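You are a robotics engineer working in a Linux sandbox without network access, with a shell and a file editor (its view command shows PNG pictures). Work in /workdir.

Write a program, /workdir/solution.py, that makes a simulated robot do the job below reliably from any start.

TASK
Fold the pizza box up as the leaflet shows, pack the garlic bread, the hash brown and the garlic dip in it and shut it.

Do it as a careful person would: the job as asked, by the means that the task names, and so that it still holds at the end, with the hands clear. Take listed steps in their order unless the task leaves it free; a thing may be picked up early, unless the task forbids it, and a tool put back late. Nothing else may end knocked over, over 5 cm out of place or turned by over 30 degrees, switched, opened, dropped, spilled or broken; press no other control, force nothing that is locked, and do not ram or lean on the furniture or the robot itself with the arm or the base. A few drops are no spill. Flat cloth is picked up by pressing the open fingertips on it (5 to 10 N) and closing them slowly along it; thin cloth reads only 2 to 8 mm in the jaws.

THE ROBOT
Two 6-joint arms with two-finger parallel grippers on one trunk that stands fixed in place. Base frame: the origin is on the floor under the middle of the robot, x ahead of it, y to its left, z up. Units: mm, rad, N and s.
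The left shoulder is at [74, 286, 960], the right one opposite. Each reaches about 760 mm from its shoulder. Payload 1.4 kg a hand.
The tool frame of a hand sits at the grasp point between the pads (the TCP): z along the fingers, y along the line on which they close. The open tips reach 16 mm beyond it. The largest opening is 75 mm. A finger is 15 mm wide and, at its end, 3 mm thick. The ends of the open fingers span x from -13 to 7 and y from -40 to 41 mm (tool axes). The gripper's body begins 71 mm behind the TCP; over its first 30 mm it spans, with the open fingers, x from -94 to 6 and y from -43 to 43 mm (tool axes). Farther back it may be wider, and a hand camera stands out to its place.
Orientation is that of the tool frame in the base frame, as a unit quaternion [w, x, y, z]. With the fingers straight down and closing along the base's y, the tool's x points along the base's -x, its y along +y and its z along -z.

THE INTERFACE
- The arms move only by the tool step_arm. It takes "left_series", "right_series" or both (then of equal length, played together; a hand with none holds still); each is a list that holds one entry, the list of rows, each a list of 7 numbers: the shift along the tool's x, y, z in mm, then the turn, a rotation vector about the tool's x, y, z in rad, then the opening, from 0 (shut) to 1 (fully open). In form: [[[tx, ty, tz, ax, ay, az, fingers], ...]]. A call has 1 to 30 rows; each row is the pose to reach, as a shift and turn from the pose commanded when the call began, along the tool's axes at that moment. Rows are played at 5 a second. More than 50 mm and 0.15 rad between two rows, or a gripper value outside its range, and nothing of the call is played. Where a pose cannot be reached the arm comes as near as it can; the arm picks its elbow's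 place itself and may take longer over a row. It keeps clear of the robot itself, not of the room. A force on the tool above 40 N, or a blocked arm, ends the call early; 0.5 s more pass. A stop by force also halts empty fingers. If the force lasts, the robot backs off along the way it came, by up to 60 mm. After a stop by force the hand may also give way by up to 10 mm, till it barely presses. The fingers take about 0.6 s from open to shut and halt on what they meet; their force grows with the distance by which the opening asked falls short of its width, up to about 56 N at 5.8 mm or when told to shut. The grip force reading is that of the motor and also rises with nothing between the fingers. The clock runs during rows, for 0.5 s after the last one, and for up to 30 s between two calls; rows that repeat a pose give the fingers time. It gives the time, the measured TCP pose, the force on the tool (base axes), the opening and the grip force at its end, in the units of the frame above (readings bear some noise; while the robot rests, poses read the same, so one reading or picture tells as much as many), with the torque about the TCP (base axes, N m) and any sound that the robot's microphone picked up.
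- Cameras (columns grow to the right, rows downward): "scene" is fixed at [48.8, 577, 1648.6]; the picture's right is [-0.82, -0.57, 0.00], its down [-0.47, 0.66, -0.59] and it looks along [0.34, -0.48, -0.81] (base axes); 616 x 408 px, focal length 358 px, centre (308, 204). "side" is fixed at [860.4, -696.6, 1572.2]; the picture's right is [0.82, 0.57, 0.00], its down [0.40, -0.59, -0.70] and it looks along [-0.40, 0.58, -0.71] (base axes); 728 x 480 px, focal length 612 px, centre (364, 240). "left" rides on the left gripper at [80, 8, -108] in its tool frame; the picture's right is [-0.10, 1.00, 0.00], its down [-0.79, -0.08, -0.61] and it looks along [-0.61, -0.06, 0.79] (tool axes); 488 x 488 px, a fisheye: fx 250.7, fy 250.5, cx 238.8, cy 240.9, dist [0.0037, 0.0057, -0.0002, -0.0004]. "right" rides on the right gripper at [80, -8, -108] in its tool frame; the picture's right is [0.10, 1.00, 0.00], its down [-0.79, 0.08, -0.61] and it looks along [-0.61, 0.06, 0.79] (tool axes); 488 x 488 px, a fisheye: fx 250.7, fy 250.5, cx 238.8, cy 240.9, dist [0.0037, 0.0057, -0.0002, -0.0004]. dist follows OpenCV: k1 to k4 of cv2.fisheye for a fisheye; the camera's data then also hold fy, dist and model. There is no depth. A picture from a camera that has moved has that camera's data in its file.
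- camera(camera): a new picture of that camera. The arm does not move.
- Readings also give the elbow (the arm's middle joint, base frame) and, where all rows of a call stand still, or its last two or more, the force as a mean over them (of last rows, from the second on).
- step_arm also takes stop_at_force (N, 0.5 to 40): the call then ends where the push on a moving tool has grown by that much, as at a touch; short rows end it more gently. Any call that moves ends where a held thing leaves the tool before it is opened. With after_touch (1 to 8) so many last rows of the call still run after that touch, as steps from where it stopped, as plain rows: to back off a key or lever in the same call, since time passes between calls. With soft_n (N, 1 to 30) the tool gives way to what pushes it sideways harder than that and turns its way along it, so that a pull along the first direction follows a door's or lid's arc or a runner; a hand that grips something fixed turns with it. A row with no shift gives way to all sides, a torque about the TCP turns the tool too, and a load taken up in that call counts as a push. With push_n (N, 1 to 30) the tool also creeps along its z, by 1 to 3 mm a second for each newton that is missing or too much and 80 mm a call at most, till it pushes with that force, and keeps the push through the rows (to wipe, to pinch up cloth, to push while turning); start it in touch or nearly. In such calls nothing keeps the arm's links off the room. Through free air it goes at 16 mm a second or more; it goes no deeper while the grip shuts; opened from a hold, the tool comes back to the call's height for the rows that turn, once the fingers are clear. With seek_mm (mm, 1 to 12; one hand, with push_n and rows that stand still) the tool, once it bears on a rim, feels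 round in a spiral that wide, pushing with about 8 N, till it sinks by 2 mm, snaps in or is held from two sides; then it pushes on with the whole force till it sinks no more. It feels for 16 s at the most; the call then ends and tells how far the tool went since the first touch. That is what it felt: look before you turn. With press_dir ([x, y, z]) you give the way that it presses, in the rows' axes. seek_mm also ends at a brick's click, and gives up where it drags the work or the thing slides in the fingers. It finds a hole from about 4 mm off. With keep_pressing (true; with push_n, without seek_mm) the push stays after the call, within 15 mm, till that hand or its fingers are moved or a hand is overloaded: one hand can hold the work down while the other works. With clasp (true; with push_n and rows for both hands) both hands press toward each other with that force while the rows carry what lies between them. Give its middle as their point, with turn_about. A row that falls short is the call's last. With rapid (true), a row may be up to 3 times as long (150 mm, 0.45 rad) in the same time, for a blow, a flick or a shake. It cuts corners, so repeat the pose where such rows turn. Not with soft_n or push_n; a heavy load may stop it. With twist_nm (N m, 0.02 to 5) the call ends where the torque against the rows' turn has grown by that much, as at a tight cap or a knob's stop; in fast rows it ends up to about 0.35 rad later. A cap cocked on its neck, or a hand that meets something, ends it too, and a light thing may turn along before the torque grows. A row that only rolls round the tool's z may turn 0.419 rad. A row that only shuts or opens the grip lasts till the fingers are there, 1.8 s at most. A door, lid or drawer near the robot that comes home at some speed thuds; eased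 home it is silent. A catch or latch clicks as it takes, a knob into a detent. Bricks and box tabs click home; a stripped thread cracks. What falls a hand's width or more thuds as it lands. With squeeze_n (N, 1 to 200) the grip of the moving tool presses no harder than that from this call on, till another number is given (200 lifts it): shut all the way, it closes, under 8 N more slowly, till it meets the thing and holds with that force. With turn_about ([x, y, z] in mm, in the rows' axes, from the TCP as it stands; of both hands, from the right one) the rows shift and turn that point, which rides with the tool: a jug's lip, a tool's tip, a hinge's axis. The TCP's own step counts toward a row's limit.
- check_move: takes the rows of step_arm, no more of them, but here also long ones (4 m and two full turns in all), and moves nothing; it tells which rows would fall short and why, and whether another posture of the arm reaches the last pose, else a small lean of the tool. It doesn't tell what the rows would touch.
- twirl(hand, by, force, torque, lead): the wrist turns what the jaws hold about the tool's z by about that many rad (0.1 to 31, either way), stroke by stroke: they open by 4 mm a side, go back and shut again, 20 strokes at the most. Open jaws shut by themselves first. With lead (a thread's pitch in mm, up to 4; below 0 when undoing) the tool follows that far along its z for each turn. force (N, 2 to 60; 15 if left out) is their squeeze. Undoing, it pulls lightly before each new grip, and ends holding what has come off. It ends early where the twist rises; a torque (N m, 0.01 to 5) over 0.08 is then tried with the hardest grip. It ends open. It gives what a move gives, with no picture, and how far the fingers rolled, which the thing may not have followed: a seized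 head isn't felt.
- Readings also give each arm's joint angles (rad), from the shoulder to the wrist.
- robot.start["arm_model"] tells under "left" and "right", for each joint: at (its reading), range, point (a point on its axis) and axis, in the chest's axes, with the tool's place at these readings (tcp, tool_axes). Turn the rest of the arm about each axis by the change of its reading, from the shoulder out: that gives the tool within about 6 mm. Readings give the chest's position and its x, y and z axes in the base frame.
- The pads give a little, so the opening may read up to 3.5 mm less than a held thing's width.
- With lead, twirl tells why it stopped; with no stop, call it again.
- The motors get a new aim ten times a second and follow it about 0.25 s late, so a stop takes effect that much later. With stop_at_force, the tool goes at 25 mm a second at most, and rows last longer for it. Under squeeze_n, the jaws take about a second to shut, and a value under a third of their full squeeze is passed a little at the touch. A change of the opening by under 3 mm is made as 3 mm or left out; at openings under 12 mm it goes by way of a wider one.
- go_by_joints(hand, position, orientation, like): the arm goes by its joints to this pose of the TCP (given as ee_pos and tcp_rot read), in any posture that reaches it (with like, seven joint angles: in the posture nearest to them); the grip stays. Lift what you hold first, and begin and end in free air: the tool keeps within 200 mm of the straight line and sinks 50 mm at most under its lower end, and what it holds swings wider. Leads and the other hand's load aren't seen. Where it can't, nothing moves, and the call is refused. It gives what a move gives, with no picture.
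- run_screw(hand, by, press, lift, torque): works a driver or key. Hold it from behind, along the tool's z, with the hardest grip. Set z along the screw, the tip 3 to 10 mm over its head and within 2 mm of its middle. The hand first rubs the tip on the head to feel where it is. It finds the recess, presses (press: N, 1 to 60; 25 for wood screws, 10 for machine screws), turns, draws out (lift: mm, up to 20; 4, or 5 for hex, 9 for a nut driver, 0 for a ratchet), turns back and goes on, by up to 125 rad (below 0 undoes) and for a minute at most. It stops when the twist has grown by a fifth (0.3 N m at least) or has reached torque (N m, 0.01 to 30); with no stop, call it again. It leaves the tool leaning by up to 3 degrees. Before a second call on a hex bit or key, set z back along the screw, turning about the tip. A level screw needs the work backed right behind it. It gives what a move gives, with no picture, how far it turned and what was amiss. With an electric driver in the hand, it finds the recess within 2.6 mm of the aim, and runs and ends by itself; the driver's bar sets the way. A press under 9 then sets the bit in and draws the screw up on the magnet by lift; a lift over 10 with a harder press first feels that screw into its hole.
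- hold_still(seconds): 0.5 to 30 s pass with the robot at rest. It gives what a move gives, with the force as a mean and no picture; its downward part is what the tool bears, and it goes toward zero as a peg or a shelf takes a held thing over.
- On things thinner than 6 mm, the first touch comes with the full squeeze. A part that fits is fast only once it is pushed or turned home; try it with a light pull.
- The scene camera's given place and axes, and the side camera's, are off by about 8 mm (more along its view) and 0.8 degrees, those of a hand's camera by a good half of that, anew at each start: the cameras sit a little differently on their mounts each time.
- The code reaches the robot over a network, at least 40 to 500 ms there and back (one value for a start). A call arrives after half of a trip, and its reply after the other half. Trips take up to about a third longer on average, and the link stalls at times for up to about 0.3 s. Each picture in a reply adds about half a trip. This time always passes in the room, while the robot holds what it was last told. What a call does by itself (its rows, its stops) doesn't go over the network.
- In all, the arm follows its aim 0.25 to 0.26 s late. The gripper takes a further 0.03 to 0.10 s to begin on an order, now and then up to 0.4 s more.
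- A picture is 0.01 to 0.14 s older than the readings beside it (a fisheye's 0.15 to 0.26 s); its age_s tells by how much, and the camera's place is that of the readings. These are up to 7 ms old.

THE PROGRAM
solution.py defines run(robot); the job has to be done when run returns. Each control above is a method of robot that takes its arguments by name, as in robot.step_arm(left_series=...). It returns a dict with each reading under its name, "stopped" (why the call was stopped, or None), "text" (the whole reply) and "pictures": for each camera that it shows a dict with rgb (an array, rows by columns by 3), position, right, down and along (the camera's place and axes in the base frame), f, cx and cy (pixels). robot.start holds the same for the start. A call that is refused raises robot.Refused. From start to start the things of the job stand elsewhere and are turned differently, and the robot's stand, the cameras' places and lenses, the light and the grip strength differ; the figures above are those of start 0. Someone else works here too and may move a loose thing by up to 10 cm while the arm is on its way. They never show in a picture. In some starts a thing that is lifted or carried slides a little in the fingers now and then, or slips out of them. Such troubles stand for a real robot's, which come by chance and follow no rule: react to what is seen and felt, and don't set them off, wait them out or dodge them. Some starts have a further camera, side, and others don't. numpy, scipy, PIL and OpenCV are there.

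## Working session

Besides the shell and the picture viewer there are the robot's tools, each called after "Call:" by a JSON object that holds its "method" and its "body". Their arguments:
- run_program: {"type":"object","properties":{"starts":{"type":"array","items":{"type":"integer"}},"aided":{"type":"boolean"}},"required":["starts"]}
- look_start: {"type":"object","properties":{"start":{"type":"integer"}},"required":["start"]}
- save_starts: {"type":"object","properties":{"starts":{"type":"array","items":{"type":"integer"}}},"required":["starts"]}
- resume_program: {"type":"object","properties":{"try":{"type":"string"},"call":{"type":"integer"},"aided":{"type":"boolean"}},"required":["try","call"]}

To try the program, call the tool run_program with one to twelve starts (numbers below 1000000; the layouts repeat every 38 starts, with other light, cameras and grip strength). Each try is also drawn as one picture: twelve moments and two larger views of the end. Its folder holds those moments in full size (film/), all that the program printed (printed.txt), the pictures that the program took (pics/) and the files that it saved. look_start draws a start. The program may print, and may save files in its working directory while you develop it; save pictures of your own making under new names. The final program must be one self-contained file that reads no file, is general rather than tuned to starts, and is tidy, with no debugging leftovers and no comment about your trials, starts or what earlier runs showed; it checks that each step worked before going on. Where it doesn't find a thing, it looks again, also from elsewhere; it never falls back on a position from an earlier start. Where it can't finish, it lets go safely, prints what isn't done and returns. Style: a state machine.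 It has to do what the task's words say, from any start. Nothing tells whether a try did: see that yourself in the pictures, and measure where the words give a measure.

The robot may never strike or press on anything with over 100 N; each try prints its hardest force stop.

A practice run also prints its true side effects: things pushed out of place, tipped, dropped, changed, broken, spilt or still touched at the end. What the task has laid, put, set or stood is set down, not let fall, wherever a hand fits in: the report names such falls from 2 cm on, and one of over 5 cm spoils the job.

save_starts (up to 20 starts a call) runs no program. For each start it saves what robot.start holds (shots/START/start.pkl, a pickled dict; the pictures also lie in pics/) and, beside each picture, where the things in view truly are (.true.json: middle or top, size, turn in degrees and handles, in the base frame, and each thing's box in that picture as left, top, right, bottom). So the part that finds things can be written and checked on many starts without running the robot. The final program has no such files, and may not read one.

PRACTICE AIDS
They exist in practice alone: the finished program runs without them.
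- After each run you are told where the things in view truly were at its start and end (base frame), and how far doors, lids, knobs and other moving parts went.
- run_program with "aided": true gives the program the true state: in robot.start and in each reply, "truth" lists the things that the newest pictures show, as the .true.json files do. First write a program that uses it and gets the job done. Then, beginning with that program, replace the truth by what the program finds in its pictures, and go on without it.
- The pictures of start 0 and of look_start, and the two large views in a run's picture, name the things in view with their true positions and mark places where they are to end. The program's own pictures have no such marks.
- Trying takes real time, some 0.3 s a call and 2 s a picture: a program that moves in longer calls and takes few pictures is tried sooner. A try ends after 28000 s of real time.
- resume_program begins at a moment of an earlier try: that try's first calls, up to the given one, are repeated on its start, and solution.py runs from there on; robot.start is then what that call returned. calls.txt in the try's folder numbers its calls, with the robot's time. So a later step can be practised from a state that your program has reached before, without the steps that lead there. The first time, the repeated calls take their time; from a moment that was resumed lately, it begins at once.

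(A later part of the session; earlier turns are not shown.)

```bash
cd /workdir && cat src/k_*.py
```

```text
# --------------------------------------------------------------------------
# The tray.  Flat card cannot be pinched off the table, so each side is begun at its front ear.
# --------------------------------------------------------------------------

class LiftEar(Step):
    """One fingertip stands on the side wall, the other takes the ear's free edge, and the hand rolls."""

    options = choices(flip=EITHER_WAY)
    LENGTH, TOP = 162.7 - EAR_V, 42
    INSET = WIDEST - 6 - LENGTH

    def __init__(self, hands, end):
        super().__init__(hands)
        self.side, self.ear, self.sign = 'side' + end, 'front ear' + end, SIGNS[end]
        self.touching, self.spot = (self.ear,), (self.sign * 120, -EAR_V, 0)
        self.station = at(400 if end == '-' else 385, 330)

    def done(self):
        return self.angle(self.ear) > 11 or self.angle(self.side) > 22

    def stop(self, box, flip, roll, between, lift=0, press=0, inset=INSET, **more):
        """Rolled round the standing fingertip, with `between` mm from pad to pad."""
        tip = TIP + flip * between / 2 * Y
        axes = turn(-X, roll) @ tool_axes(-Z, -flip * X)
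        return Stop(box @ at_tip([self.sign * 122.5, inset - EAR_V, CARD + lift], axes, tip),
                    push=-press * Z, tip=tip, **more)

    def moments(self, place, flip):
        box = placed(place)
        return [self.moment(self.stop(box, flip, roll, 72, lift).tool, 70, box, bears=apply(box, self.spot))
                for roll, lift in ((self.TOP + 2, 0), (20, 0), (-4, 0), (0, 60))]

    def act(self, flip):
        hands, hand, span = self.hands, self.hand, self.INSET + self.LENGTH - 1
        self.approach(self.stop(self.belief.box(), flip, 0, OPEN, 60).tool, OPEN)
        self.begin({self.ear: 18.0})
        stop = partial(self.stop, self.belief.box(), flip)
        hands.trace(hand, [stop(-3.5, span + 7, 9), stop(-3.5, span + 7, 5), stop(-3.5, span + 7, 0, 2, rows=2),
                           stop(-3.5, span, 0, 2, opening=span * JAW, rows=2), stop(-3.5, span, 0, 15, rows=2),
                           stop(-3.5, span, 0, 15, opening=0, rows=3)], squeeze_n=8)
        hands.expect_width(hand, 55, 74, 'ear')
        spans = ((roll, self.INSET * cosd(roll) + math.sqrt(self.LENGTH ** 2 - (self.INSET * sind(roll) + 2) ** 2))
                 for roll in (0, 4, 8, *np.linspace(14, self.TOP, 5), self.TOP))
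        hands.trace(hand, [stop(roll, span, 0, 15) for roll, span in spans], squeeze_n=8, gripping=False)
        hands.trace(hand, [stop(self.TOP, WIDEST, 3, opening=OPEN, rows=2),
                           stop(0.7 * self.TOP, WIDEST, 12, inset=self.INSET + 5),
                           *[stop(0, WIDEST, 55, inset=self.INSET + 10)] * 2], gripping=False)
        self.review(self.belief.place(), 4.0, [self.before])


def slides(usual, *others):
    """Ways in which the box may slide while a crease is bent, to keep the hand within its reach."""
    return {usual: 0, **{other: 1 + np.linalg.norm(np.subtract(other, usual)) / 40 for other in others}}


class StartSide(Bend):
    """The raised ear is taken by its two edges, and lifts the side wall with it."""

    opening, leaving, squeeze, widths, press = 66, 66, 45, (36, 47), 5

    def __init__(self, hands, end):
        super().__init__(hands)
        self.panel, self.ear, self.sign = 'side' + end, 'front ear' + end, SIGNS[end]
        self.touching, self.spot = (self.panel, self.ear, 'back ear' + end), (self.sign * 110, -60, 0)
        self.station = at(400, 330) if end == '-' else at(370, 310)
        slide = slides((-60, 0), (-30, 0), (0, 0)) if end == '-' else slides((10, 0), (40, 0), (70, 0))
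        self.options = choices(flip=EITHER_WAY, top={64: 0, 60: 3, 56: 7}, slide=slide)

    def done(self):
        return self.angle(self.panel) > 22

    def course(self, place, flip, top, slide):
        grip = at_tip([self.sign * 126.5, -EAR_V - 33 * cosd(self.angle(self.ear)), 5.5], tool_axes(-Z, flip * Y))
        end = place if self.sign < 0 else place - at(min(40, place[0] - self.room.edge - 55))
        return grip, [self.scene(place, {}), self.scene(place + at(*slide), {self.panel: top}),
                      self.scene(end, {self.panel: KEEPS * top})]

    def take(self, entry, first):
        self.hands.trace(self.hand, [Stop(backed(entry, 15)), Stop(entry, rows=2), Stop(entry, 0)], squeeze_n=self.squeeze)

    def leave(self, tool):
        return leave(tool, self.leaving, 20)[:3] + [Stop(raised(backed(tool, 40), 30))] * 2

    def outcome(self, keys):
        return {self.panel: 0.54 * keys[1].folds[self.panel]}

    def recover(self):
        super().recover()
        self.belief.expect_folds({self.ear: min(self.angle(self.ear), 8.0)})


class FoldSide(Bend):
    """The slanting side wall is pinched by its faces.  The far one must stand by itself; the near one is held later."""

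    opening, leaving, hover, lift = 56, 56, 55, 4

    def __init__(self, hands, end):
        super().__init__(hands)
        self.panel, self.sign = 'side' + end, SIGNS[end]
        self.ears = 'front ear' + end, 'back ear' + end
        self.touching = self.panel, *self.ears, 'front ear-', 'front ear+', 'side-', 'side+'
        self.spot = self.sign * 80, -40, 0
        ahead = {32: 0, 36: 1, 40: 2, 44: 4, 48: 7}
        if end == '+':
            self.station, self.setting, self.enough = at(335, 300), 12, 83
            self.options = choices(flip=EITHER_WAY, ahead=ahead, top={153: 0, 150: 4},
                                   slide=slides((80, 30), (110, 30), (50, 30), (50, 0)))
        else:
            self.station, self.setting, self.enough = at(415, 300), 6, 72
            self.options = choices(flip=EITHER_WAY, ahead=ahead, top={136: 0, 132: 3},
                                   slide=slides((-55, 0), (-85, 0), (-25, 0)))

    def done(self):
        return self.angle(self.panel) > self.enough

    def course(self, place, flip, ahead, top, slide):
        now, far = self.angle(self.panel), place + at(*slide)
        end = far - at(0, slide[1]) if self.sign > 0 else place + at(-25, -45, -4)
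        return (pinch((self.sign * (SIDE_U + 35), -70), (-self.sign, 0), flip),
                [self.scene(place, {self.panel: min(now + ahead, max(now, 80))}), self.scene(far, {self.panel: top}),
                 self.scene(end, {self.panel: 100 if self.sign > 0 else 80})])

    def entry(self, place, grip, first):
        """The hand stands steeper than the wall, with its outer fingertip just over the table."""
        steep, now = first.folds[self.panel], self.angle(self.panel)
        if now > 55:
            return super().entry(place, grip, first)
        tool = backed(self.tool(first, grip), -35)
        outward = tool[:3, 1] * np.sign(self.sign * tool[:3, 1] @ placed(place)[:3, 0])
        far = WALL * sind(steep - now) + CARD / 2 + 6
        height = max(10, ((far + 2) * cosd(steep) + 2) / sind(steep))
        return pose(outward * (far - finger_offset(self.opening))) @ backed(tool, height)

    def take(self, entry, first):
        trace = partial(self.hands.trace, self.hand, gripping=False)
        trace([Stop(backed(entry, 15)), Stop(entry, rows=2), Stop(entry, 30, rows=2), Stop(entry, 0)], squeeze_n=14)
        trace([Stop(first, rows=3), Stop(first, rows=2)], squeeze_n=25)
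        trace([Stop(first, rows=3)], squeeze_n=200)

    def outcome(self, keys):
        top = keys[1].folds[self.panel]
        ears = {ear: -21.0 if top > 140 else min(self.angle(ear), 8.0) for ear in self.ears}
        return {self.panel: 0.585 * top, **ears}


class FoldEar(Bend):
    """An ear of an upright side is pinched from above and turned in, while the side is pressed on the table."""

    press = 8

    def __init__(self, hands, name):
        super().__init__(hands)
        self.panel, self.side, self.sign = name, 'side' + name[-1], SIGNS[name[-1]]
        self.way = -1 if name.startswith('front') else 1
        self.touching, self.spot = (name, self.side), (self.sign * 70, self.way * 90, 0)
        self.station = at(390, 255, -4)
        top, self.setting, self.enough = (150, 8, 77) if self.way < 0 else (140, 4, 70)
        self.options = choices(flip=EITHER_WAY, top={top: 0, top - 6: 4})

    def done(self):
        return self.angle(self.panel) > self.enough

    def bearing(self, box):
        return apply(box, [self.sign * SIDE_U, -self.way * 10, 0])

    def course(self, place, flip, top):
        side = np.clip(self.angle(self.side), 84, 92)
        steps = (side, max(self.angle(self.panel), 8)), (88, top), (side, KEEPS * top)
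        return (pinch((self.sign * 128, self.way * (EAR_V + 45)), (-self.sign, 0), flip),
                [self.scene(place, {self.side: wall, self.panel: ear}) for wall, ear in steps])

    def outcome(self, keys):
        return {self.panel: 0.578 * keys[1].folds[self.panel]}


class RaiseFront(Bend):
    """The left hand lifts the blank by its near side, so that the right can pinch the front wall's faces."""

    hand, panel, station, touching, spot = 'right', 'front', at(385, 245, -8), FRONT_PARTS, (0, -130, 0)
    opening, hover, press, setting = 66, 80, 2, 2.5
    options = choices(flip=EITHER_WAY, wall_flip=EITHER_WAY, u={-45: 0, -65: 2})
    WALL_GRIP = 45, 22

    def done(self):
        return self.angle('front') > 32 or self.angle('top') > 35

    @staticmethod
    def lifted(place, degrees):
        return place_of(placed(place) @ about([WING_EDGE_U, 0, 0], turn(Y, degrees)))

    def course(self, place, flip, wall_flip, u):
        steps = (self.lifted(place, 17), 18), (place, 42), (place, 84), (place, KEEPS * 84)
        return pinch((u, FRONT_V - 38), (0, 1), flip), [self.scene(where, {'front': angle}) for where, angle in steps]

    def entry(self, place, grip, first):
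        return pose(-12 * self.box(first)[:3, 2]) @ self.tool(first, grip)

    def leave(self, tool):
        return leave(tool, self.leaving, 90)

    def moments(self, place, **option):
        grip = wall_grip(84, *self.WALL_GRIP, option['wall_flip'])
        return super().moments(place, **option) + [
            self.moment(backed(box @ grip, back), 36, box, hand='left', touching=('side-',))
            for box in (placed(place), placed(self.lifted(place, 17))) for back in (0, 60)]

    def grasp(self, **option):
        hands = self.hands
        hands.park('right')
        wall = take_wall(self, *self.WALL_GRIP, option['wall_flip'])
        for near in (False, True):
            place = self.belief.place()
            grip, keys = self.course(place, **option)
            entry, tool = self.entry(place, grip, keys[0]), self.tool(keys[0], grip)
            if not near:
                hands.travel('right', raised(backed(entry, self.hover), 40), self.opening)
                hands.look('right')
        hands.trace('left', [Stop(placed(self.lifted(place, degrees)) @ wall) for degrees in (3, 6, 9, 12, 15, 17, 17)])
        hands.trace('right', [Stop(backed(entry, self.hover)), Stop(backed(entry, 6), pace=20), Stop(backed(entry, 6))])
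        hands.trace('right', [Stop(blend(entry, tool, 0.5), 45), Stop(tool, 22), Stop(tool, 12), Stop(tool, 0)], squeeze_n=200)
        if not ONE_CARD[0] < hands.width('right') < ONE_CARD[1]:
            hands.let_go('right')
            hands.trace('left', [Stop(placed(place) @ wall, rows=5)])
            raise Failed('the right hand has missed the front wall')
        held = self.box(keys[0]) @ wall
        hands.trace('left', leave(held)[1:3] + [Stop(pose([0, 80, 40]) @ backed(held, 60))])
        return grip, keys

    def outcome(self, keys):
        return {'front': 42.0}


class CreaseRim(Bend):
    """Bends the first crease of the narrow wall top; the fingertips end just short of it."""

    hand, panel, station, touching, spot = 'right', 'top', at(385, 245, -8), FRONT_PARTS, (0, -130, 0)
    opening, leaving, hover, press = 30, 30, 62, 2
    DEPTH, TOP = 0.5, 100
    options = choices(flip=EITHER_WAY, u={-45: 0, -65: 2},
                      slide=slides((-25, -65, -6), (0, -65, -6), (-25, -100, -6), (0, -100, -14), (0, -30, -6)))

    def done(self):
        return self.angle('top') > 38

    def course(self, place, flip, u, slide):
        front, far = self.angle('front'), place + at(*slide)
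        return (pinch((u, TOP_V + self.DEPTH), (0, 1), flip),
                [self.scene(place, {}), self.scene(mix(place, far, 0.75), {'front': 14, 'top': 72}),
                 self.scene(far, {'front': 14, 'top': self.TOP}), self.scene(far, {'front': (front + 14) / 2, 'top': 55})])

    def outcome(self, keys):
        return {'front': 22.0, 'top': 53.0, 'inner': self.angle('inner')}


class RollFront(Step):
    """The left hand holds the near side upright.  One finger of the right raises the front wall and rolls the
    inner wall over the ears; then the jaws squeeze all three, and stroke the tabs down into their slots."""

    hand, station, touching, spot = 'right', at(362, 185, -14), FRONT_PARTS, (0, -100, 0)
    options = choices(flip={-1: 0, 1: 3}, wall_flip={-1: 0, 1: 3}, v={55: 0, 72: 1})
    #        the hand's lean, the inner wall's fold, how far down it the finger is, the opening, the force
    ROLLING = [(40, 0, 33, 53, 4), (34, 8, 33, 48, 8), (28, 17, 33, 44, 11), (22, 27, 33, 39, 11),
               (16, 37, 33, 35, 10), (10, 47, 33, 30, 9), (5, 57, 33, 25, 8), (0, 65, 33, 20, 7), (0, 65, 33, 20, 7)]
    TRAY = {'front': 89.5, 'top': 81.0, 'inner': 99.0, 'side-': 89.5, 'side+': 89.5, 'front ear-': 90.0, 'front ear+': 90.0}

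    def done(self):
        return self.angle('front') > 82 and self.angle('inner') > 75

    @staticmethod
    def finger(box, flip, front, top, lean, inner, along, opening, force):
        """The upper fingertip on the outside of the inner wall."""
        wall = box @ panel_pose('inner', {'front': front, 'top': top, 'inner': inner})
        axes = box[:3, :3] @ tool_axes([0, sind(lean), -cosd(lean)], flip * X)
        tip = TIP - flip * finger_offset(opening) * Y
        return Stop(at_tip(apply(wall, [-15, INNER_V - along, 0]), axes, tip), opening, force * wall[:3, 2], tip)

    def stops(self, box, flip):
        finger = partial(self.finger, box, flip)
        front, top, inner = (self.angle(name) for name in ('front', 'top', 'inner'))
        rising = [finger(mix(front, 90, k), mix(top, 88, k * k), 50 - 10 * k, inner, 28 + 5 * k, 58 - 5 * k, 4 * k)
                  for k in np.linspace(0, 1, 9)]
        rolling = [finger(90, 90, lean, max(fold, inner), *more) for lean, fold, *more in self.ROLLING]
        return rising, rolling, finger(90, 90, 0, 90, 31, 9.4, 0).tool

    def moments(self, place, flip, wall_flip, v):
        box, bears = placed(place), apply(placed(place), [-SIDE_U, v, 0])
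        rising, rolling, shut = self.stops(box, flip)
        tools = backed(rising[0].tool, 40), rising[0].tool, rising[-1].tool, rolling[-1].tool
        return ([self.moment(tool, 40, box) for tool in tools] + [self.moment(shut, 10, box)] +
                [self.moment(backed(box @ wall_grip(angle, v, 24, wall_flip), back), 30, box, None, bears, 'left', ('side-',))
                 for angle, back in ((84, 0), (84, 60), (91, 0))])

    def act(self, flip, wall_flip, v):
        hands = self.hands
        hands.park('right')
        take_wall(self, v, 24, wall_flip)
        holding = self.belief.box() @ wall_grip(91, v, 24, wall_flip)
        hands.trace('left', [Stop(holding, rows=3), Stop(holding, push=-8 * Z, rows=3)])
        self.begin(self.TRAY)
        self.belief.expect_folds({'side-': 91.0}, 2.0)
        self.approach(backed(self.stops(self.belief.box(), flip)[0][0].tool, 40), 58)
        rising, rolling, shut = self.stops(self.belief.box(), flip)
        trace, clicks = partial(hands.trace, 'right', gripping=False), hands.clicks
        trace([Stop(rising[0].tool, pace=25), *rising[1:], rolling[0]], squeeze_n=200)
        trace(rolling[1:])
        for squeeze in (9, 9, 13, 13):
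            trace([Stop(shut, min(hands.width('right') + 5, 22), rows=2), Stop(shut, 0, rows=5)], squeeze_n=200)
            if hands.width('right') < ROLLED[1]:
                trace([Stop(shut, rows=2), Stop(raised(shut, -10), push=-1.6 * squeeze * Z, pace=4)], squeeze_n=squeeze)
            if hands.clicks > clicks:
                break
        hands.expect_width('right', *ROLLED, 'rolled front wall')
        trace([Stop(raised(shut, -8), 24, rows=3), Stop(raised(shut, 25)), Stop(raised(shut, 60))])
        hands.trace('left', leave(holding, distance=70))
        self.review(self.belief.place(), 1.5, [{'front': 51.0, 'top': 53.0, 'inner': 60.0}])


class PressRim(Step):
    """Presses the rim level with the open fingertips, which sinks the tabs home."""

    station, touching, spot = at(370, 185, -15), FRONT_PARTS, (0, -100, 0)
    options = choices(flip=EITHER_WAY, tilt={8: 0, 3: 2})

    def done(self):
        return self.angle('top') > 86

    @staticmethod
    def tool(box, flip, tilt):
        return box @ at_tip(RIM + Y, tool_axes([0, -sind(tilt), -cosd(tilt)], flip * Y), TIP - 4 * X)

    def moments(self, place, **option):
        box = placed(place)
        return [self.moment(raised(self.tool(box, **option), lift), OPEN, box, bears=apply(box, RIM)) for lift in (0, 60)]

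    def act(self, **option):
        self.approach(raised(self.tool(self.belief.box(), **option), 60), OPEN)
        self.begin({'top': 92.0, 'inner': 88.0})
        tool = self.tool(self.belief.box(), **option)
        self.hands.trace('left', [Stop(raised(tool, 6), pace=20), Stop(tool, push=-5 * Z, rows=2),
                                  Stop(tool, push=-24 * Z, rows=5)])
        self.hands.wait(3)
        self.hands.trace('left', [Stop(tool, rows=2), Stop(raised(tool, 60)), Stop(raised(tool, 60))])
        self.review(self.belief.place(), 1.5)
```

```bash
cd /workdir && cat src/l_*.py src/m_*.py
```

```text
# --------------------------------------------------------------------------
# The lid, the food, and shutting the box
# --------------------------------------------------------------------------

class RaiseBack(Bend):
    """The tray is tipped over onto its back wall while the lid lies on the table, which leaves the lid raised."""

    panel, lying, station, touching, spot = 'floor', 'back', at(370, 185, -15), tuple(PANELS), (0, 150, 0)
    opening, widths, press = 36, ROLLED, 2
    options = choices(top={88: 0, 84: 2, 80: 4, 72: 8}, u={50: 0, 0: 1}, lean={25: 0, 12: 1},
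                      slide=slides((30, -215, 15), (30, -165, 15), (60, -215, 15), (0, -215, 15), (60, -165, 25)))

    def done(self):
        return self.angle('back') > 15

    def course(self, place, top, u, lean, slide):
        flat = self.scene(place, {'back': 0.0})
        return (at_tip([u, -103.2, 23], tool_axes([sind(lean), 0, -cosd(lean)], -X)),
                [flat, self.scene(place + at(*slide), {'back': top}), flat])

    def outcome(self, keys):
        return {'back': 0.32 * keys[1].folds['back'], 'lid': 7.0, 'back ear-': 83.0, 'back ear+': 83.0}


class FoldWing(Bend):
    """The left hand holds the box with its lid toward the right hand, which turns a wing up from the lid's end."""

    hand, touching = 'right', ('back', 'lid', 'flap', 'wing-', 'wing+')
    opening, leaving, hover, setting = 50, 24, 75, 10
    options = choices(top={157: 0, 153: 4}, slant={10: 0, 20: 2})

    def __init__(self, hands, end):
        super().__init__(hands)
        self.panel, self.sign = 'wing' + end, SIGNS[end]
        self.spot = self.sign * 60, 280, 60
        self.station = at(400, 215, -213, 20) if end == '-' else at(415, 215, -197, 20)

    def done(self):
        return self.angle(self.panel) > 84

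    def run(self):
        if self.hands.grip is None:
            raise Failed('the box is not held')
        super().run()

    def course(self, place, top, slant):
        grip = pinch((self.sign * (WING_U + 27), 331), (-self.sign * sind(slant), -cosd(slant)), -self.sign)
        return grip, [self.scene(place, {self.panel: angle}) for angle in (self.angle(self.panel), top, 0.6 * top)]

    def outcome(self, keys):
        return {self.panel: 0.586 * keys[1].folds[self.panel], 'lid': self.angle('lid') + 1}


class FoldFlap(Bend):
    """The flap is left a little short of square, so that it will wedge against the front wall."""

    panel, station, touching, spot = 'flap', at(365, 145, -15), FoldWing.touching, (0, 320, 100)
    opening, leaving, setting = 56, 40, 6
    options = choices(slant={50: 0, 70: 0, 90: 0}, u={0: 0, -40: 1}, flip=EITHER_WAY, first={20: 0, 0: 0},
                      lower={0: 0, 8: 2, 16: 5})

    def done(self):
        return self.angle('flap') > 68

    def course(self, place, slant, u, flip, first, lower):
        back = self.angle('back')
        steps = (back, max(first, self.angle('flap'))), (back - lower, 132), (back, KEEPS * 132)
        return (pinch((u, FLAP_V + 16), (cosd(slant), -sind(slant)), flip),
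                [self.scene(place, {'back': wall, 'flap': flap}) for wall, flap in steps])

    def outcome(self, keys):
        return {'flap': 78.0, 'back': self.angle('back'), 'lid': self.angle('lid')}


class Shut(Step):
    """The right hand stands on the rim, to hold the tray down and to guide the flap; the left pushes the lid over."""

    station, touching, spot = at(365, 145, -15), tuple(PANELS), (0, -40, 50)
    options = choices(flip={-1: 0, 1: 3}, lean={24: 0, 12: 1, 0: 2})
    #          the lid's fold, how far from its crease it is pushed, the fingers' slope
    LOWERING = [(22, 162, 48), (30, 153, 50), (38, 144, 52), (46, 135, 54), (54, 126, 56), (62, 118, 58), (70, 110, 60)]
    SHUT = {'back': 88.0, 'lid': 93.0, 'flap': 86.0, 'back ear-': 89.0}

    def done(self):
        return self.angle('back') > 80 and self.angle('back') + self.angle('lid') > 174

    @staticmethod
    def pusher(box, lean, back, lid, far, slope, force=2.0):
        """The shut fingers on the outside of the lid."""
        panel = box @ panel_pose('lid', {'back': back, 'lid': lid})
        axes = box[:3, :3] @ tool_axes(turn(Y, -lean) @ [0, -cosd(slope), -sind(slope)], -X)
        off, rest = max(0, slope - back - lid + 9), FLAP_V - LID_V - far + 1.5
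        tip = apply(panel, [-35, LID_V + far + rest * (1 - cosd(off)), -2.5 - rest * sind(off)])
        return Stop(at_tip(tip, axes), 0, force * panel[:3, 2])

    @staticmethod
    def guide(box, flip, tilt, opening, force=0, v=-104, lift=0, **more):
        """The outer fingertip on the rim; the inner one, when it opens, bends the flap in."""
        axes = tool_axes([0, sind(tilt), -cosd(tilt)], flip * X)
        tip = TIP + flip * (finger_offset(opening) + 1.5) * Y
        return Stop(box @ at_tip([0, v, 51 + lift], axes, tip), opening, -force * Z, tip, **more)

    def course(self):
        back, lid = self.angle('back'), self.angle('lid')
        rising = [(mix(back, 88, k), mix(lid, max(lid, 16), k), 186 - 16 * k, 68 - 20 * k) for k in np.linspace(0, 1, 7)]
        return rising + rising[-1:] + [(90, *stage) for stage in self.LOWERING if stage[0] > lid]

    def moments(self, place, flip, lean):
        box, stages = placed(place), self.course()[::2] + [(90, 90, 106, 60)]
        moments = [self.moment(self.pusher(box, lean, *stage).tool, 0, box, self.folds({'back': stage[0], 'lid': stage[1]}))
                   for stage in stages]
        moments.append(self.moment(pose(25 * box[:3, 1]) @ moments[0].tool, 0, box))
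        poses = (30, 30, -104, 50, 0), (30, 0, -104, 0, 40), (30, 0, -104, 0, 60), (21, 8, -104, 0, 76), (21, 8, -170, 70, 84)
        return moments + [self.moment(self.guide(box, flip, tilt, opening, 0, v, lift).tool, opening, box,
                                      self.folds({'back': 90, 'lid': lid}), apply(box, RIM), 'right', FRONT_PARTS + ('lid', 'flap'))
                          for tilt, opening, v, lift, lid in poses]

    def act(self, flip, lean):
        hands = self.hands
        left, right = (partial(hands.trace, hand, gripping=False) for hand in HANDS)
        hands.park('left')
        self.approach(self.guide(self.belief.box(), flip, 30, 30, lift=50).tool, 30, 'right')
        box = self.belief.box()
        push, guide = partial(self.pusher, box, lean), partial(self.guide, box, flip)
        right([guide(30, 0, lift=30), guide(30, 0, lift=6, pace=20), guide(30, 0, lift=6),
               guide(30, 0, rows=2), guide(30, 0, 12, rows=3)], squeeze_n=200)
        stops = [push(*stage) for stage in self.course()]
        hands.travel('left', pose(25 * box[:3, 1]) @ stops[0].tool, 0)
        self.begin(self.SHUT)
        self.before.update(back=50.0, lid=40.0)
        left(stops + stops[-1:] * 2)
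        right([guide(26, 0, 12), guide(21, 0, 12), guide(21, 8, 12, rows=3)])
        left([push(90, lid, 106, 60, 3) for lid in (74, 77, 80, 82, 82, 82)])
        right([guide(21, 8, rows=2), guide(21, 8, v=-125, lift=12), guide(21, 8, v=-170, lift=70)])
        left([push(90, lid, 106, 60, force) for lid, force in ((86, 4), (90, 5), (90, 10), (90, 10))])
        hands.wait(6)
        home = push(90, 90, 106, 60).tool
        left([Stop(raised(home, 25), rows=2), Stop(raised(home, 90)), Stop(raised(home, 90))])
        self.review(self.belief.place(), 3.0, [self.before])


class Align(Shut):
    """Brings the empty box to where it can be shut."""

    ready = False

    def done(self):
        return self.ready

    def act(self, **option):
        self.ready = True


class Pack(Step):
    """Sets a food down at its slot in the box."""

    hand, attempts = 'right', 5

    def __init__(self, hands, name):
        super().__init__(hands)
        self.name, self.food = name, FOODS[name]
        if self.food.length > self.food.width:
            spins = {whole + off: abs(off) / 3 for off in (0, -14, 14, -27, 27) for whole in (0, 180)}
            turns = {90: 0, 75: 1, 105: 1, 60: 3}
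        else:
            spins, turns = dict.fromkeys(range(0, 360, 20), 0), {90: 0, 70: 0, 110: 0, 50: 0.5, 30: 1}
        self.options = choices(spin=spins, tilt={22: 0, 12: 1, 30: 1, 0: 2, 38: 2}, cant={0: 0, -9: 4, 9: 4},
                               shift={0: 0, -18: 3} if self.food.length > 90 else {0: 0}, laid=turns)

    def local(self, name):
        return apply(inverse(self.belief.box()), self.room.foods[name][:3, 3])

    def done(self):
        return self.name in self.room.foods and (np.abs(self.local(self.name)[:2]) < 85).all()

    def obstacles(self):
        return self.room.without(self.name)

    def tools(self, box, spin, tilt, cant, shift, laid):
        """The tool where it takes the food and where it sets it down, and the food's pose there."""
        low = 4 + 4 * sind(tilt) + 25 * abs(sind(cant))
        grip = at_tip([shift + (7 - low / 2) * sind(tilt) / cosd(tilt), 0, low],
                      turn(X, cant) @ turn(Y, -tilt) @ tool_axes(-Z, -X))
        slot, spun = box @ pose([*self.food.slot, CARD], turn(Z, laid)), pose(axes=turn(Z, spin))
        return self.room.foods[self.name] @ spun @ grip, slot @ grip, slot @ inverse(spun)

    def moments(self, place, **option):
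        box = placed(place)
        take, put, _ = self.tools(box, **option)
        return [self.moment(raised(tool, lift), width, box)
                for tool, width in ((take, 70), (put, self.food.width + 12)) for lift in (0, 67)]

    def run(self):
        if self.name not in self.room.foods:
            locate_foods(self.hands, [self.name])
        if not self.done():
            super().run()

    def spy(self, near, reach):
        """Looks for the food with the right hand's camera; it is forgotten unless it is seen."""
        self.room.foods.pop(self.name, None)
        if not sight_food(self.hands, self.hands.view(self.hands.picture('right')), self.name, near[:2, 3], reach):
            raise Moved(f'the {self.name} is not where it was')

    def act(self, **option):
        hands, width = self.hands, self.food.width
        planned = self.room.foods[self.name]
        hands.travel('right', raised(self.tools(self.belief.box(), **option)[0], 60))
        self.spy(planned, 36)
        found = self.room.foods[self.name]
        off = 0 if self.food.length == width else (heading(found) - heading(planned) + 90) % 180 - 90
        self.room.foods[self.name] = pose(found[:3, 3], turn(Z, heading(planned) + off))
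        if gap(planned, self.room.foods[self.name])[0] > 15 or abs(off) > 12:
            raise Moved(f'the {self.name} has moved')
        take, put, _ = self.tools(self.belief.box(), **option)
        hands.trace('right', [Stop(take, pace=20), Stop(take), Stop(take, width + 12), Stop(take, 0)], squeeze_n=5)
        self.holds()
        hands.trace('right', [Stop(raised(take, 56), pace=20), Stop(raised(put, 63), pace=30, swing=True), Stop(raised(put, 63))])
        self.holds()
        if not hands.look('right'):
            hands.look('scene')
        _, put, laid = self.tools(self.belief.box(), **option)
        hands.trace('right', [Stop(raised(put, 63)), Stop(raised(put, 2), pace=20), Stop(raised(put, 2)),
                              Stop(raised(put, 2), width + 12, rows=2), Stop(raised(put, 65), pace=25),
                              Stop(raised(put, 65), OPEN, rows=2)])
        self.spy(laid, 36)

    def holds(self):
        self.hands.expect_width('right', self.food.width - 16, self.food.width + 14, self.name)

    def recover(self):
        self.room.foods.pop(self.name, None)
        self.room.update()
        super().recover()


# --------------------------------------------------------------------------
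# The survey, and the job as a state machine
# --------------------------------------------------------------------------

def sight_food(hands, view, name, middle, reach):
    """Looks for a food in one view, and notes it if it is seen: in the box, on the board or on the table."""
    room, box, foot = hands.room, hands.belief.box(), BOARD_TOP
    for _ in range(2):
        where, score = find_food(view, FOODS[name], foot, middle, reach)
        middle, reach = where[:2, 3], 24
        if (np.abs(apply(inverse(box), where[:3, 3])[:2]) < 100).all():
            foot = TABLE + CARD
        elif room.board is not None and (np.abs(apply(inverse(room.board), where[:3, 3])) > BOARD.max(0))[:2].any():
            foot = TABLE
    if score > 0.58:
        room.foods[name] = where
    room.update()
    return score > 0.58


def locate_foods(hands, names):
    """Looks from above with the right hand, then with the fixed cameras, till all these foods are seen."""
    def views():
        for y in (-250, -120, -380, hands.belief.place()[1]):
            yield from map(hands.view, hands.tour('right', np.array([420, y, TABLE]), [(250, 0, 22, 0)]))
        hands.park('right')
        yield from (hands.view(hands.picture(camera)) for camera in hands.fixed)

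    hands.park('left')
    for view in views():
        names = [name for name in names if not sight_food(hands, view, name, (480, -130), 380)]
        if not names:
            return
    raise Failed(f'the {" and the ".join(names)} cannot be found')


class Survey(Step):
    """Finds the blank and what stands round it, and measures the arms and cameras against the blank."""

    attempts, finished = 3, False

    def done(self):
        return self.finished

    def find_blank(self, pictures):
        found = [find_box(self.hands.view(picture), {}, at(420, 150), (200, 250, 60)) for picture in pictures]
        place, score = max(found, key=lambda result: result[1])
        self.belief.expect_box(place, 15)
        return score > 0.5

    def measure(self, hand, spot):
        """Gives the pictures that were taken on the way."""
        pictures, seen = [], 0
        for picture in self.hands.tour(hand, apply(self.belief.box(), spot)):
            if hand not in self.hands.mounted:
                self.hands.fit_mount(picture)
            seen += self.hands.recognise(picture)
            pictures.append(picture)
        if seen < 2:
            raise Failed(f'the {hand} hand does not see the blank')
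        return pictures

    def run(self):
        hands, room = self.hands, self.room
        pictures = [hands.picture(camera) for camera in (*HANDS, *hands.fixed)]
        for picture in pictures[:2]:
            hands.fit_mount(picture)
        if not self.find_blank(pictures):
            hands.park(*HANDS)
            if not self.find_blank([hands.picture(camera) for camera in ('left', *hands.fixed)]):
                raise Failed('the blank cannot be found')
        pictures = pictures[:1] + self.measure('left', (0, 0, 0))
        ahead = [*hands.tour('left', np.array([330, 250, TABLE]), [(260, 0, 65, 0)])]
        hands.park(*HANDS)
        fixed = [picture for picture in map(hands.picture, hands.fixed) if hands.recognise(picture) or True]
        place, score = find_leaflet([hands.view(picture) for picture in ahead + fixed])
        room.leaflet = placed(at(*place)) if score > 0.45 else None
        pictures += fixed + [hands.picture(hand) for hand in HANDS]
        room.edge = find_table_edge([hands.view(picture) for picture in pictures], self.belief.place()[0] - 120)[0]
        room.update()
        self.measure('right', (-20, -170, 0))
        locate_foods(hands, list(FOODS))
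        spots = np.array([where[:2, 3] for where in room.foods.values()])
        row = np.linalg.svd(spots - spots.mean(0))[2][0]
        room.board = placed(at(*spots.mean(0), math.degrees(math.atan2(row[1], row[0]))))
        room.update()
        self.finished = True

    def recover(self):
        self.hands.park(*HANDS)


class Job:
    """The state machine.  A state is left for the next once its step is seen to be done; where the step fails,
    the hands are freed and the machine goes on from the state that is named for that, or from the same."""

    def __init__(self, robot):
        self.robot, self.hands = robot, Hands(robot)
        table = [
            # state, its step, and the state after a failure
            ('survey', Survey),
            ('lift the near ear', partial(LiftEar, end='-')),
            ('start the near side', partial(StartSide, end='-'), 'lift the near ear'),
            ('lift the far ear', partial(LiftEar, end='+')),
            ('start the far side', partial(StartSide, end='+'), 'lift the far ear'),
            ('fold the far side', partial(FoldSide, end='+'), 'lift the far ear'),
            ('fold the near side', partial(FoldSide, end='-'), 'lift the near ear'),
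            ('fold the far front ear', partial(FoldEar, name='front ear+')),
            ('fold the near front ear', partial(FoldEar, name='front ear-')),
            ('fold the far back ear', partial(FoldEar, name='back ear+')),
            ('fold the near back ear', partial(FoldEar, name='back ear-')),
            ('raise the front wall', RaiseFront),
            ('crease the rim', CreaseRim, 'raise the front wall'),
            ('roll the front wall over', RollFront, 'fold the far side'),
            ('press the tabs home', PressRim, 'roll the front wall over'),
            ('raise the back wall', RaiseBack),
            ('take the box up', TakeBox),
            ('fold the first wing', partial(FoldWing, end='-'), 'take the box up'),
            ('fold the second wing', partial(FoldWing, end='+'), 'take the box up'),
            ('put the box down', PutBox),
            ('fold the flap', FoldFlap),
            ('set the box ready', Align),
            *((f'pack the {name}', partial(Pack, name=name)) for name in FOODS),
            ('shut the lid', Shut),
        ]
        self.states = [state for state, *_ in table]
        self.steps = {state: step(self.hands) for state, step, *_ in table}
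        self.after_success = dict(zip(self.states, self.states[1:] + [None]))
        self.after_failure = {state: (*back, state)[0] for state, _, *back in table}
        self.attempts = Counter()

    def advance(self, state):
        """Works at a state once, and gives the next."""
        step = self.steps[state]
        if step.done():
            return self.after_success[state]
        if self.attempts[state] >= step.attempts:
            raise Failed(f'cannot {state}')
        try:
            self.attempts[state] += 1
            step.run()
        except Moved as trouble:
            print(f'{state}: {trouble}')
            self.attempts[state] -= 0.7
        except (Failed, self.robot.Refused) as trouble:
            print(f'{state}: {trouble}')
            step.recover()
            return self.after_failure[state]
        return state

    def run(self):
        state = self.states[0]
        try:
            while state is not None:
                state = self.advance(state)
            print('The box is folded, packed and shut.')
        except (Failed, self.robot.Refused) as trouble:
            print(f'Giving up: {trouble}.  Not done: ' + ', '.join(self.states[self.states.index(state):]) + '.')
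        self.withdraw()

    def withdraw(self):
        hands = self.hands
        with contextlib.suppress(Failed, self.robot.Refused):
            if hands.grip is not None:
                self.steps['put the box down'].act()
        for hand in HANDS[::-1]:
            with contextlib.suppress(Failed, self.robot.Refused):
                hands.park(hand)


def run(robot):
    Job(robot).run()
```

```bash
cd /workdir && cat dev/rig.py && cat dev/dry.py && nproc && ls runs | tail -8 && head -30 runs/066*/calls.txt
```

```text
# ---------------- dev rig: only logs; the job does not use the truth ----------------
import pickle,os,time,zlib,base64,traceback
np.set_printoptions(suppress=True,precision=1,linewidth=200)
TN={'left side':'side-','right side':'side+','left front ear':'front ear-','right front ear':'front ear+','left back ear':'back ear-','right back ear':'back ear+','front wall':'front','wall top':'top','inner wall':'inner','back wall':'back','lid':'lid','lid flap':'flap','left lid wing':'wing-','right lid wing':'wing+'}
SHORT=lambda k:k.replace('front ear','fe').replace('back ear','be').replace('side','s').replace('wing','w')
class Spy:
    def __init__(s,robot):
        s.r=robot; s.start=robot.start; s.Refused=robot.Refused; s.log=[]; s.truth={}; s.note(robot.start); s.n=0; s.job=None; s.snaps={}; s.lines=[]; s.looks=[]; s.t=robot.start.get('t',0); s.state=''; s.depth=0; s.aim={}
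    def off(s,hand): return apply(inverse(s.aim[hand])@s.job.hands.tool(hand),TIP)-TIP
    def say(s,*a): s.lines.append(' '.join(map(str,a))); open('log.txt','a').write(s.lines[-1]+'\n')
    def snap(s,state):
        h=s.job.hands; d={k:v for k,v in vars(h).items() if k not in('robot','belief','chains','reply','room')}
        s.snaps[s.n]=pickle.dumps(dict(hands=d,belief={k:v for k,v in vars(h.belief).items() if k!='chains'},room={k:getattr(h.room,k) for k in('edge','leaflet','board','foods')},reply={k:v for k,v in h.reply.items() if k not in('pictures','truth')},truth=s.truth,model=s.model,state=state,attempts=dict(s.job.attempts)))
    def note(s,r):
        s.fresh=set()
        for t in r.get('truth') or []: s.truth[t['name']]=t; s.fresh.add(t['name'])
    def __getattr__(s,name):
        def call(**kw):
            r=getattr(s.r,name)(**kw); s.note(r); s.n+=1; s.t=r.get('t',s.t)
            e=dict(n=s.n,name=name,kw=kw,reply={k:v for k,v in r.items() if k not in('pictures','truth')},true=dict(s.truth),state=s.state)
            for l in r['text'].split('\n'):
                if any(w in l for w in('click','thud','crack','heard','leant')): s.say('   SOUND @%d'%s.n,l[:100])
            if name=='step_arm':
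                h='left' if 'left_series' in kw else 'right'; F=np.array(r[h+'_force'])
                if VERBOSE or np.linalg.norm(F)>30: s.say('     @%d %s %d rows w%.1f F'%(s.n,h,len(kw[h+'_series'][0]),r[h+'_gripper_width']),F,s.show())
            s.log.append(e); return r
        return call
    def folds(s): return {v:s.truth['pizza box '+k]['now'] for k,v in TN.items() if 'pizza box '+k in s.truth}
    def place(s): t=s.truth.get('pizza box'); return np.array([*t['centre'][:2],(t['yaw']+270)%360-270,t['tilt']]) if t else np.zeros(4)
    def show(s,names=None): return ' '.join(f'{SHORT(k)}={v:.0f}' for k,v in s.folds().items() if (k in names if names is not None else abs(v)>=2))+' box %.0f %.0f %.0f %.0f'%tuple(s.place())
    def save(s): pickle.dump(dict(log=s.log,snaps=s.snaps,model=s.model,looks=s.looks),open('log.pkl','wb'))
VERBOSE=False; STOP_AT=None
def instrument(spy):
    def wrap(cls,name):
        def deco(f): old=getattr(cls,name); setattr(cls,name,lambda self,*a,**k:f(old,self,*a,**k))
        return deco
    @wrap(Hands,'recognise')
    def _(old,h,picture,guesses=()):
        b=h.belief; fits=[]; fit0=Belief.fit; prior=dict(state=b.state.copy(),cov=b.covariance.astype(np.float32),folds=dict(b.folds),doubts=dict(b.doubts))
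        Belief.fit=lambda *a:(fits.append(fit0(*a)),fits[-1])[1]
        try: ok=old(h,picture,guesses)
        finally: Belief.fit=fit0
        f=max(fits,key=lambda f:f.score); T=spy.folds(); e=b.place()[:3]-spy.place()[:3]
        spy.looks.append(dict(n=spy.n,camera=picture.camera,angles=picture.angles,usable=np.packbits(picture.usable),guesses=list(guesses),ok=ok,share=f.share,count=f.count,true=T,place=spy.place(),held=h.grip is not None,after=dict(b.folds),err=e,**prior))
        off=' '.join('%s %.0f/%.0f'%(SHORT(k),b.folds[k],T[k]) for k in T if abs(b.folds[k]-T[k])>5)
        spy.say('   look @%d %s %s %.2f %d%s'%(spy.n,picture.camera,'ok' if ok else 'NO',f.share,f.count,' wide' if len(fits)>1+len(guesses) else ''),*((e,off) if T else ())); return ok
    @wrap(Step,'choose')
    def _(old,step,moving=None):
        spy.depth+=1; t=time.time()
        try: c=old(step,moving)
        finally: spy.depth-=1
        if not spy.depth:
            m=c and step.hands.margin(step.moments(step.belief.place() if c[1] is None else c[1],**c[0]),-99,step.obstacles())
            spy.say('   plan',type(step).__name__,*((*c[0].values(),'' if c[1] is None else 'at %s'%c[1][:4],'m%.0f'%m) if c else ('NONE',)),'%.0fs'%(time.time()-t) if time.time()-t>3 else '')
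        return c
    @wrap(Body,'trace')
    def _(old,b,hand,stops,**k): spy.aim[hand]=stops[-1].tool; return old(b,hand,stops,**k)
    @wrap(Body,'expect_width')
    def _(old,b,hand,low,high,what): spy.say('   width %s %.1f'%(what,b.width(hand)),b.load(hand)[:3],'off',spy.off(hand),spy.show()); return old(b,hand,low,high,what)
    for cls in (Step,Survey):
        @wrap(cls,'recover')
        def _(old,step): spy.say('   FAIL',sys.exc_info()[1],'|',spy.show()); return old(step)
    @wrap(Job,'advance')
    def _(old,job,state):
        if job.steps[state].done():
            if state=='survey':
                r=job.hands.room; spy.say('   room',r.edge,None if r.leaflet is None else place_of(r.leaflet)[:3],place_of(r.board)[:3],*[(r.foods[k][:2,3]-spy.truth[k]['centre'][:2]) for k in r.foods if k in spy.truth])
            return old(job,state)
        spy.snap(state); spy.state=state
        if state==STOP_AT: raise Failed('dev stop')
        spy.say(f'== {state} #{job.attempts[state]+1:.0f} @{spy.n} t={spy.t:.0f}'); after=old(job,state); spy.say('   ->',spy.show()); spy.save(); return after
import sys
def run(robot):
    spy=Spy(robot); instrument(spy)
    if 'RESUME' in globals():
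        d=pickle.loads(zlib.decompress(base64.b64decode(RESUME[1]))); spy.n=RESUME[0]; spy.truth={**d['truth'],**spy.truth}; spy.model=d['model']
        def init(h,robot):
            vars(h).update(d['hands']); h.robot=robot; h.reply=d['reply']; h.chains={k:Chain(spy.model[k],np.array([0,0,960.])) for k in HANDS}
            h.belief=Belief(h.chains); vars(h.belief).update(d['belief']); h.room=Room(); vars(h.room).update(d['room']); h.room.update()
        Hands.__init__=init; job=Job(spy); job.attempts.update({k:v for k,v in d['attempts'].items() if k!=d['state']}); job.steps['survey'].finished=True
        first=job.advance; job.states=job.states[job.states.index(d['state']):]
    else: spy.model=robot.start['arm_model']; job=Job(spy)
    spy.job=job
    try:
        job.run(); job.hands.picture('scene'); spy.say('END t=%.0f'%spy.t,spy.show(),*[apply(inverse(placed(at(*spy.place()[:3]))),spy.truth[k]['centre']) for k in FOODS if k in spy.truth])
    except Exception: spy.say('CRASH',traceback.format_exc()); print('CRASH')
    finally: spy.save()
"""dry run: a robot that just follows its rows.  dry.py [-v] layouts"""
import os; os.environ['OMP_NUM_THREADS']=os.environ['OPENBLAS_NUM_THREADS']='1'
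exec(open('/workdir/dev/lib.py').read())
LAY=pickle.load(open('/workdir/dev/layouts.pkl','rb')); RM=pickle.load(open('/workdir/dev/room.pkl','rb'))
EDGE={i:e for e,l in {310:(3,4,6,11,14,18,26,27,28,36),260:(0,5,9,10,12,13,19,21,25,31,33,37),210:(2,7,15,16,17,20,30,32,34,35),160:(1,8,22,23,24,29)}.items() for i in l}
class Fake:
    class Refused(Exception): pass
    def __init__(s,n):
        s.start=pickle.load(open(f'/workdir/shots/{n}/start.pkl','rb')); s.r=dict(s.start); s.ch={h:Chain(s.start['arm_model'][h],np.array(s.start['chest position'])) for h in HANDS}; s.worst=9
    def step_arm(s,**kw):
        for h in HANDS:
            if h+'_series' in kw:
                rows=np.array(kw[h+'_series'][0]); json.dumps(kw); T0=read_pose(s.r,h); Ts=[T0]+[T0@pose(r[:3],rotation(r[3:6])) for r in rows]
                assert len(rows)<=30 and all(gap(a,b)[0]<=50 and gap(a,b)[1]<=.15 for a,b in zip(Ts,Ts[1:])),'row too long'
                k=s.ch[h].slack(s.ch[h].solve(np.array(Ts)))
                if k<-0.01: OUT.append('LIMIT %s %s %.2f'%(STATE[0],h,k))
                T=Ts[-1]; q=Rotation.from_matrix(T[:3,:3]).as_quat(); a=s.ch[h].solve([T])[0]
                s.r.update({h+'_ee_pos':T[:3,3],h+'_tcp_rot':[q[3],*q[:3]],h+'_gripper_width':max(2.2,rows[-1,6]*75),h+'_joint angles':np.insert(a,2,0),'t':s.r['t']+.2*len(rows)+.8,'text':'click'})
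        return dict(s.r)
    def hold_still(s,seconds): s.r['t']+=seconds; return dict(s.r)
def survey(step):
    r=step.room; L=LAY[N]; t=L['pizza box']; step.belief.expect_box(at(*t['centre'][:2],t['yaw'])); r.edge=EDGE[N]; r.leaflet=placed(at(*RM[N]['leaf']))
    r.foods={k:pose([*L[k]['centre'][:2],750],turn(Z,L[k]['yaw'])) for k in FOODS}; spots=np.array([w[:2,3] for w in r.foods.values()]); row=np.linalg.svd(spots-spots.mean(0))[2][0]
    r.board=placed(at(*spots.mean(0),math.degrees(math.atan2(row[1],row[0])))); r.update(); step.finished=True; step.hands.park(*HANDS)
Survey.run=survey; Hands.look=lambda *a:True; Hands.picture=lambda *a:None; Hands.recognise=lambda *a:True; Body.expect_width=lambda *a:None
def spy_(step,near,reach): step.room.foods[step.name]=near; step.room.update()
Pack.spy=spy_; choose0=Step.choose; DEPTH=[0]; STATE=['']
def why(step,place,option):
    M=step.moments(place,**option); h=step.hands
    return [(m.hand[0],round(100*h.belief.slack(m.hand,m.tool)),round(clearance(h.chains[m.hand],m.tool,m.width,np.vstack([step.obstacles(),box_cloud(m.box,m.folds,m.touching)]))),round(h.room.box_margin(m.box,m.folds,m.held)),*([round(m.bears[0]-h.room.edge-6)] if m.bears is not None else [])) for m in M]
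def choose(step,moving=None):
    DEPTH[0]+=1; t=time.time()
    try: c=choose0(step,moving)
    finally: DEPTH[0]-=1
    if not DEPTH[0]:
        if c is None:
            p=step.station if step.station is not None else step.belief.place(); o=max(step.options,key=lambda o:step.hands.margin(step.moments(p,**o[1]),-99,step.obstacles()))[1]
            OUT.append(f'NONE {STATE[0]} {type(step).__name__} {p[:4]} {o} {why(step,p,o)}'); raise KeyboardInterrupt
        m=step.hands.margin(step.moments(step.belief.place() if c[1] is None else c[1],**c[0]),-99,step.obstacles()); cost=[a for a,o in step.options if o is c[0]][0]
        if V: OUT.append(' '.join(map(str,('\n ',STATE[0],'|',type(step).__name__,*c[0].values(),'' if c[1] is None else 'GO %s'%c[1][:4],'m%.0f'%m,'%.1fs'%(time.time()-t)))))
        elif c[1] is None and (m<5 or cost>=5): OUT.append('%s:m%.0f/c%.0f'%(STATE[0].replace(' the','')+('(%s)'%type(step).__name__ if isinstance(step,(Drag,Carry)) else ''),m,cost))
        MOVES[0]+=c[1] is not None
    return c
Step.choose=choose; adv0=Job.advance
def advance(job,state): STATE[0]=state; return adv0(job,state)
Job.advance=advance
if __name__=='__main__':
    V='-v' in sys.argv
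    for N in [int(a) for a in sys.argv[1:] if a!='-v']:
        OUT=[]; MOVES=[0]; fake=Fake(N); t0=time.time(); job=Job(fake); job.withdraw=lambda:None
        import io; buf=io.StringIO()
        with contextlib.redirect_stdout(buf), contextlib.suppress(KeyboardInterrupt): job.run()
        print(N,'e%d'%EDGE[N],'t%.0f moves %d cpu %.0f'%(fake.r['t'],MOVES[0],time.time()-t0),*OUT,buf.getvalue().replace('The box is folded, packed and shut.','OK').strip(),flush=True)
2
062_start8
063_start8
064_start3
065_start0
065_start24
065_start35
065_start8
066_start35
1 0.2 s camera
2 0.6 s camera
3 1.0 s camera
4 1.3 s camera
5 6.8 s step_arm
6 7.0 s camera
7 11.6 s step_arm
8 11.8 s camera
9 18.1 s step_arm
10 18.3 s camera
11 22.2 s step_arm
12 22.4 s camera
13 25.9 s step_arm
14 26.1 s camera
15 29.4 s step_arm
16 31.9 s step_arm
17 32.1 s camera
18 33.7 s camera
19 37.0 s camera
20 37.4 s camera
21 42.0 s step_arm
22 42.2 s camera
23 46.4 s step_arm
24 46.6 s camera
25 52.7 s step_arm
26 52.9 s camera
27 57.5 s step_arm
28 57.6 s camera
29 62.0 s step_arm
30 62.3 s camera
```

```bash
cd /workdir && dev/mk && python3 dev/dry.py -v 22 | cut -c1-600
```

```text
22 e160 t4 moves 0 cpu 3 NONE lift the near ear LiftEar [400. 330.   0.   0.] {'flip': 1} [('l', 48, 8, -11, 114), ('l', 44, 8, -11, 114), ('l', 55, 8, -11, 114), ('l', 59, 40, -11, 114)] 
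```

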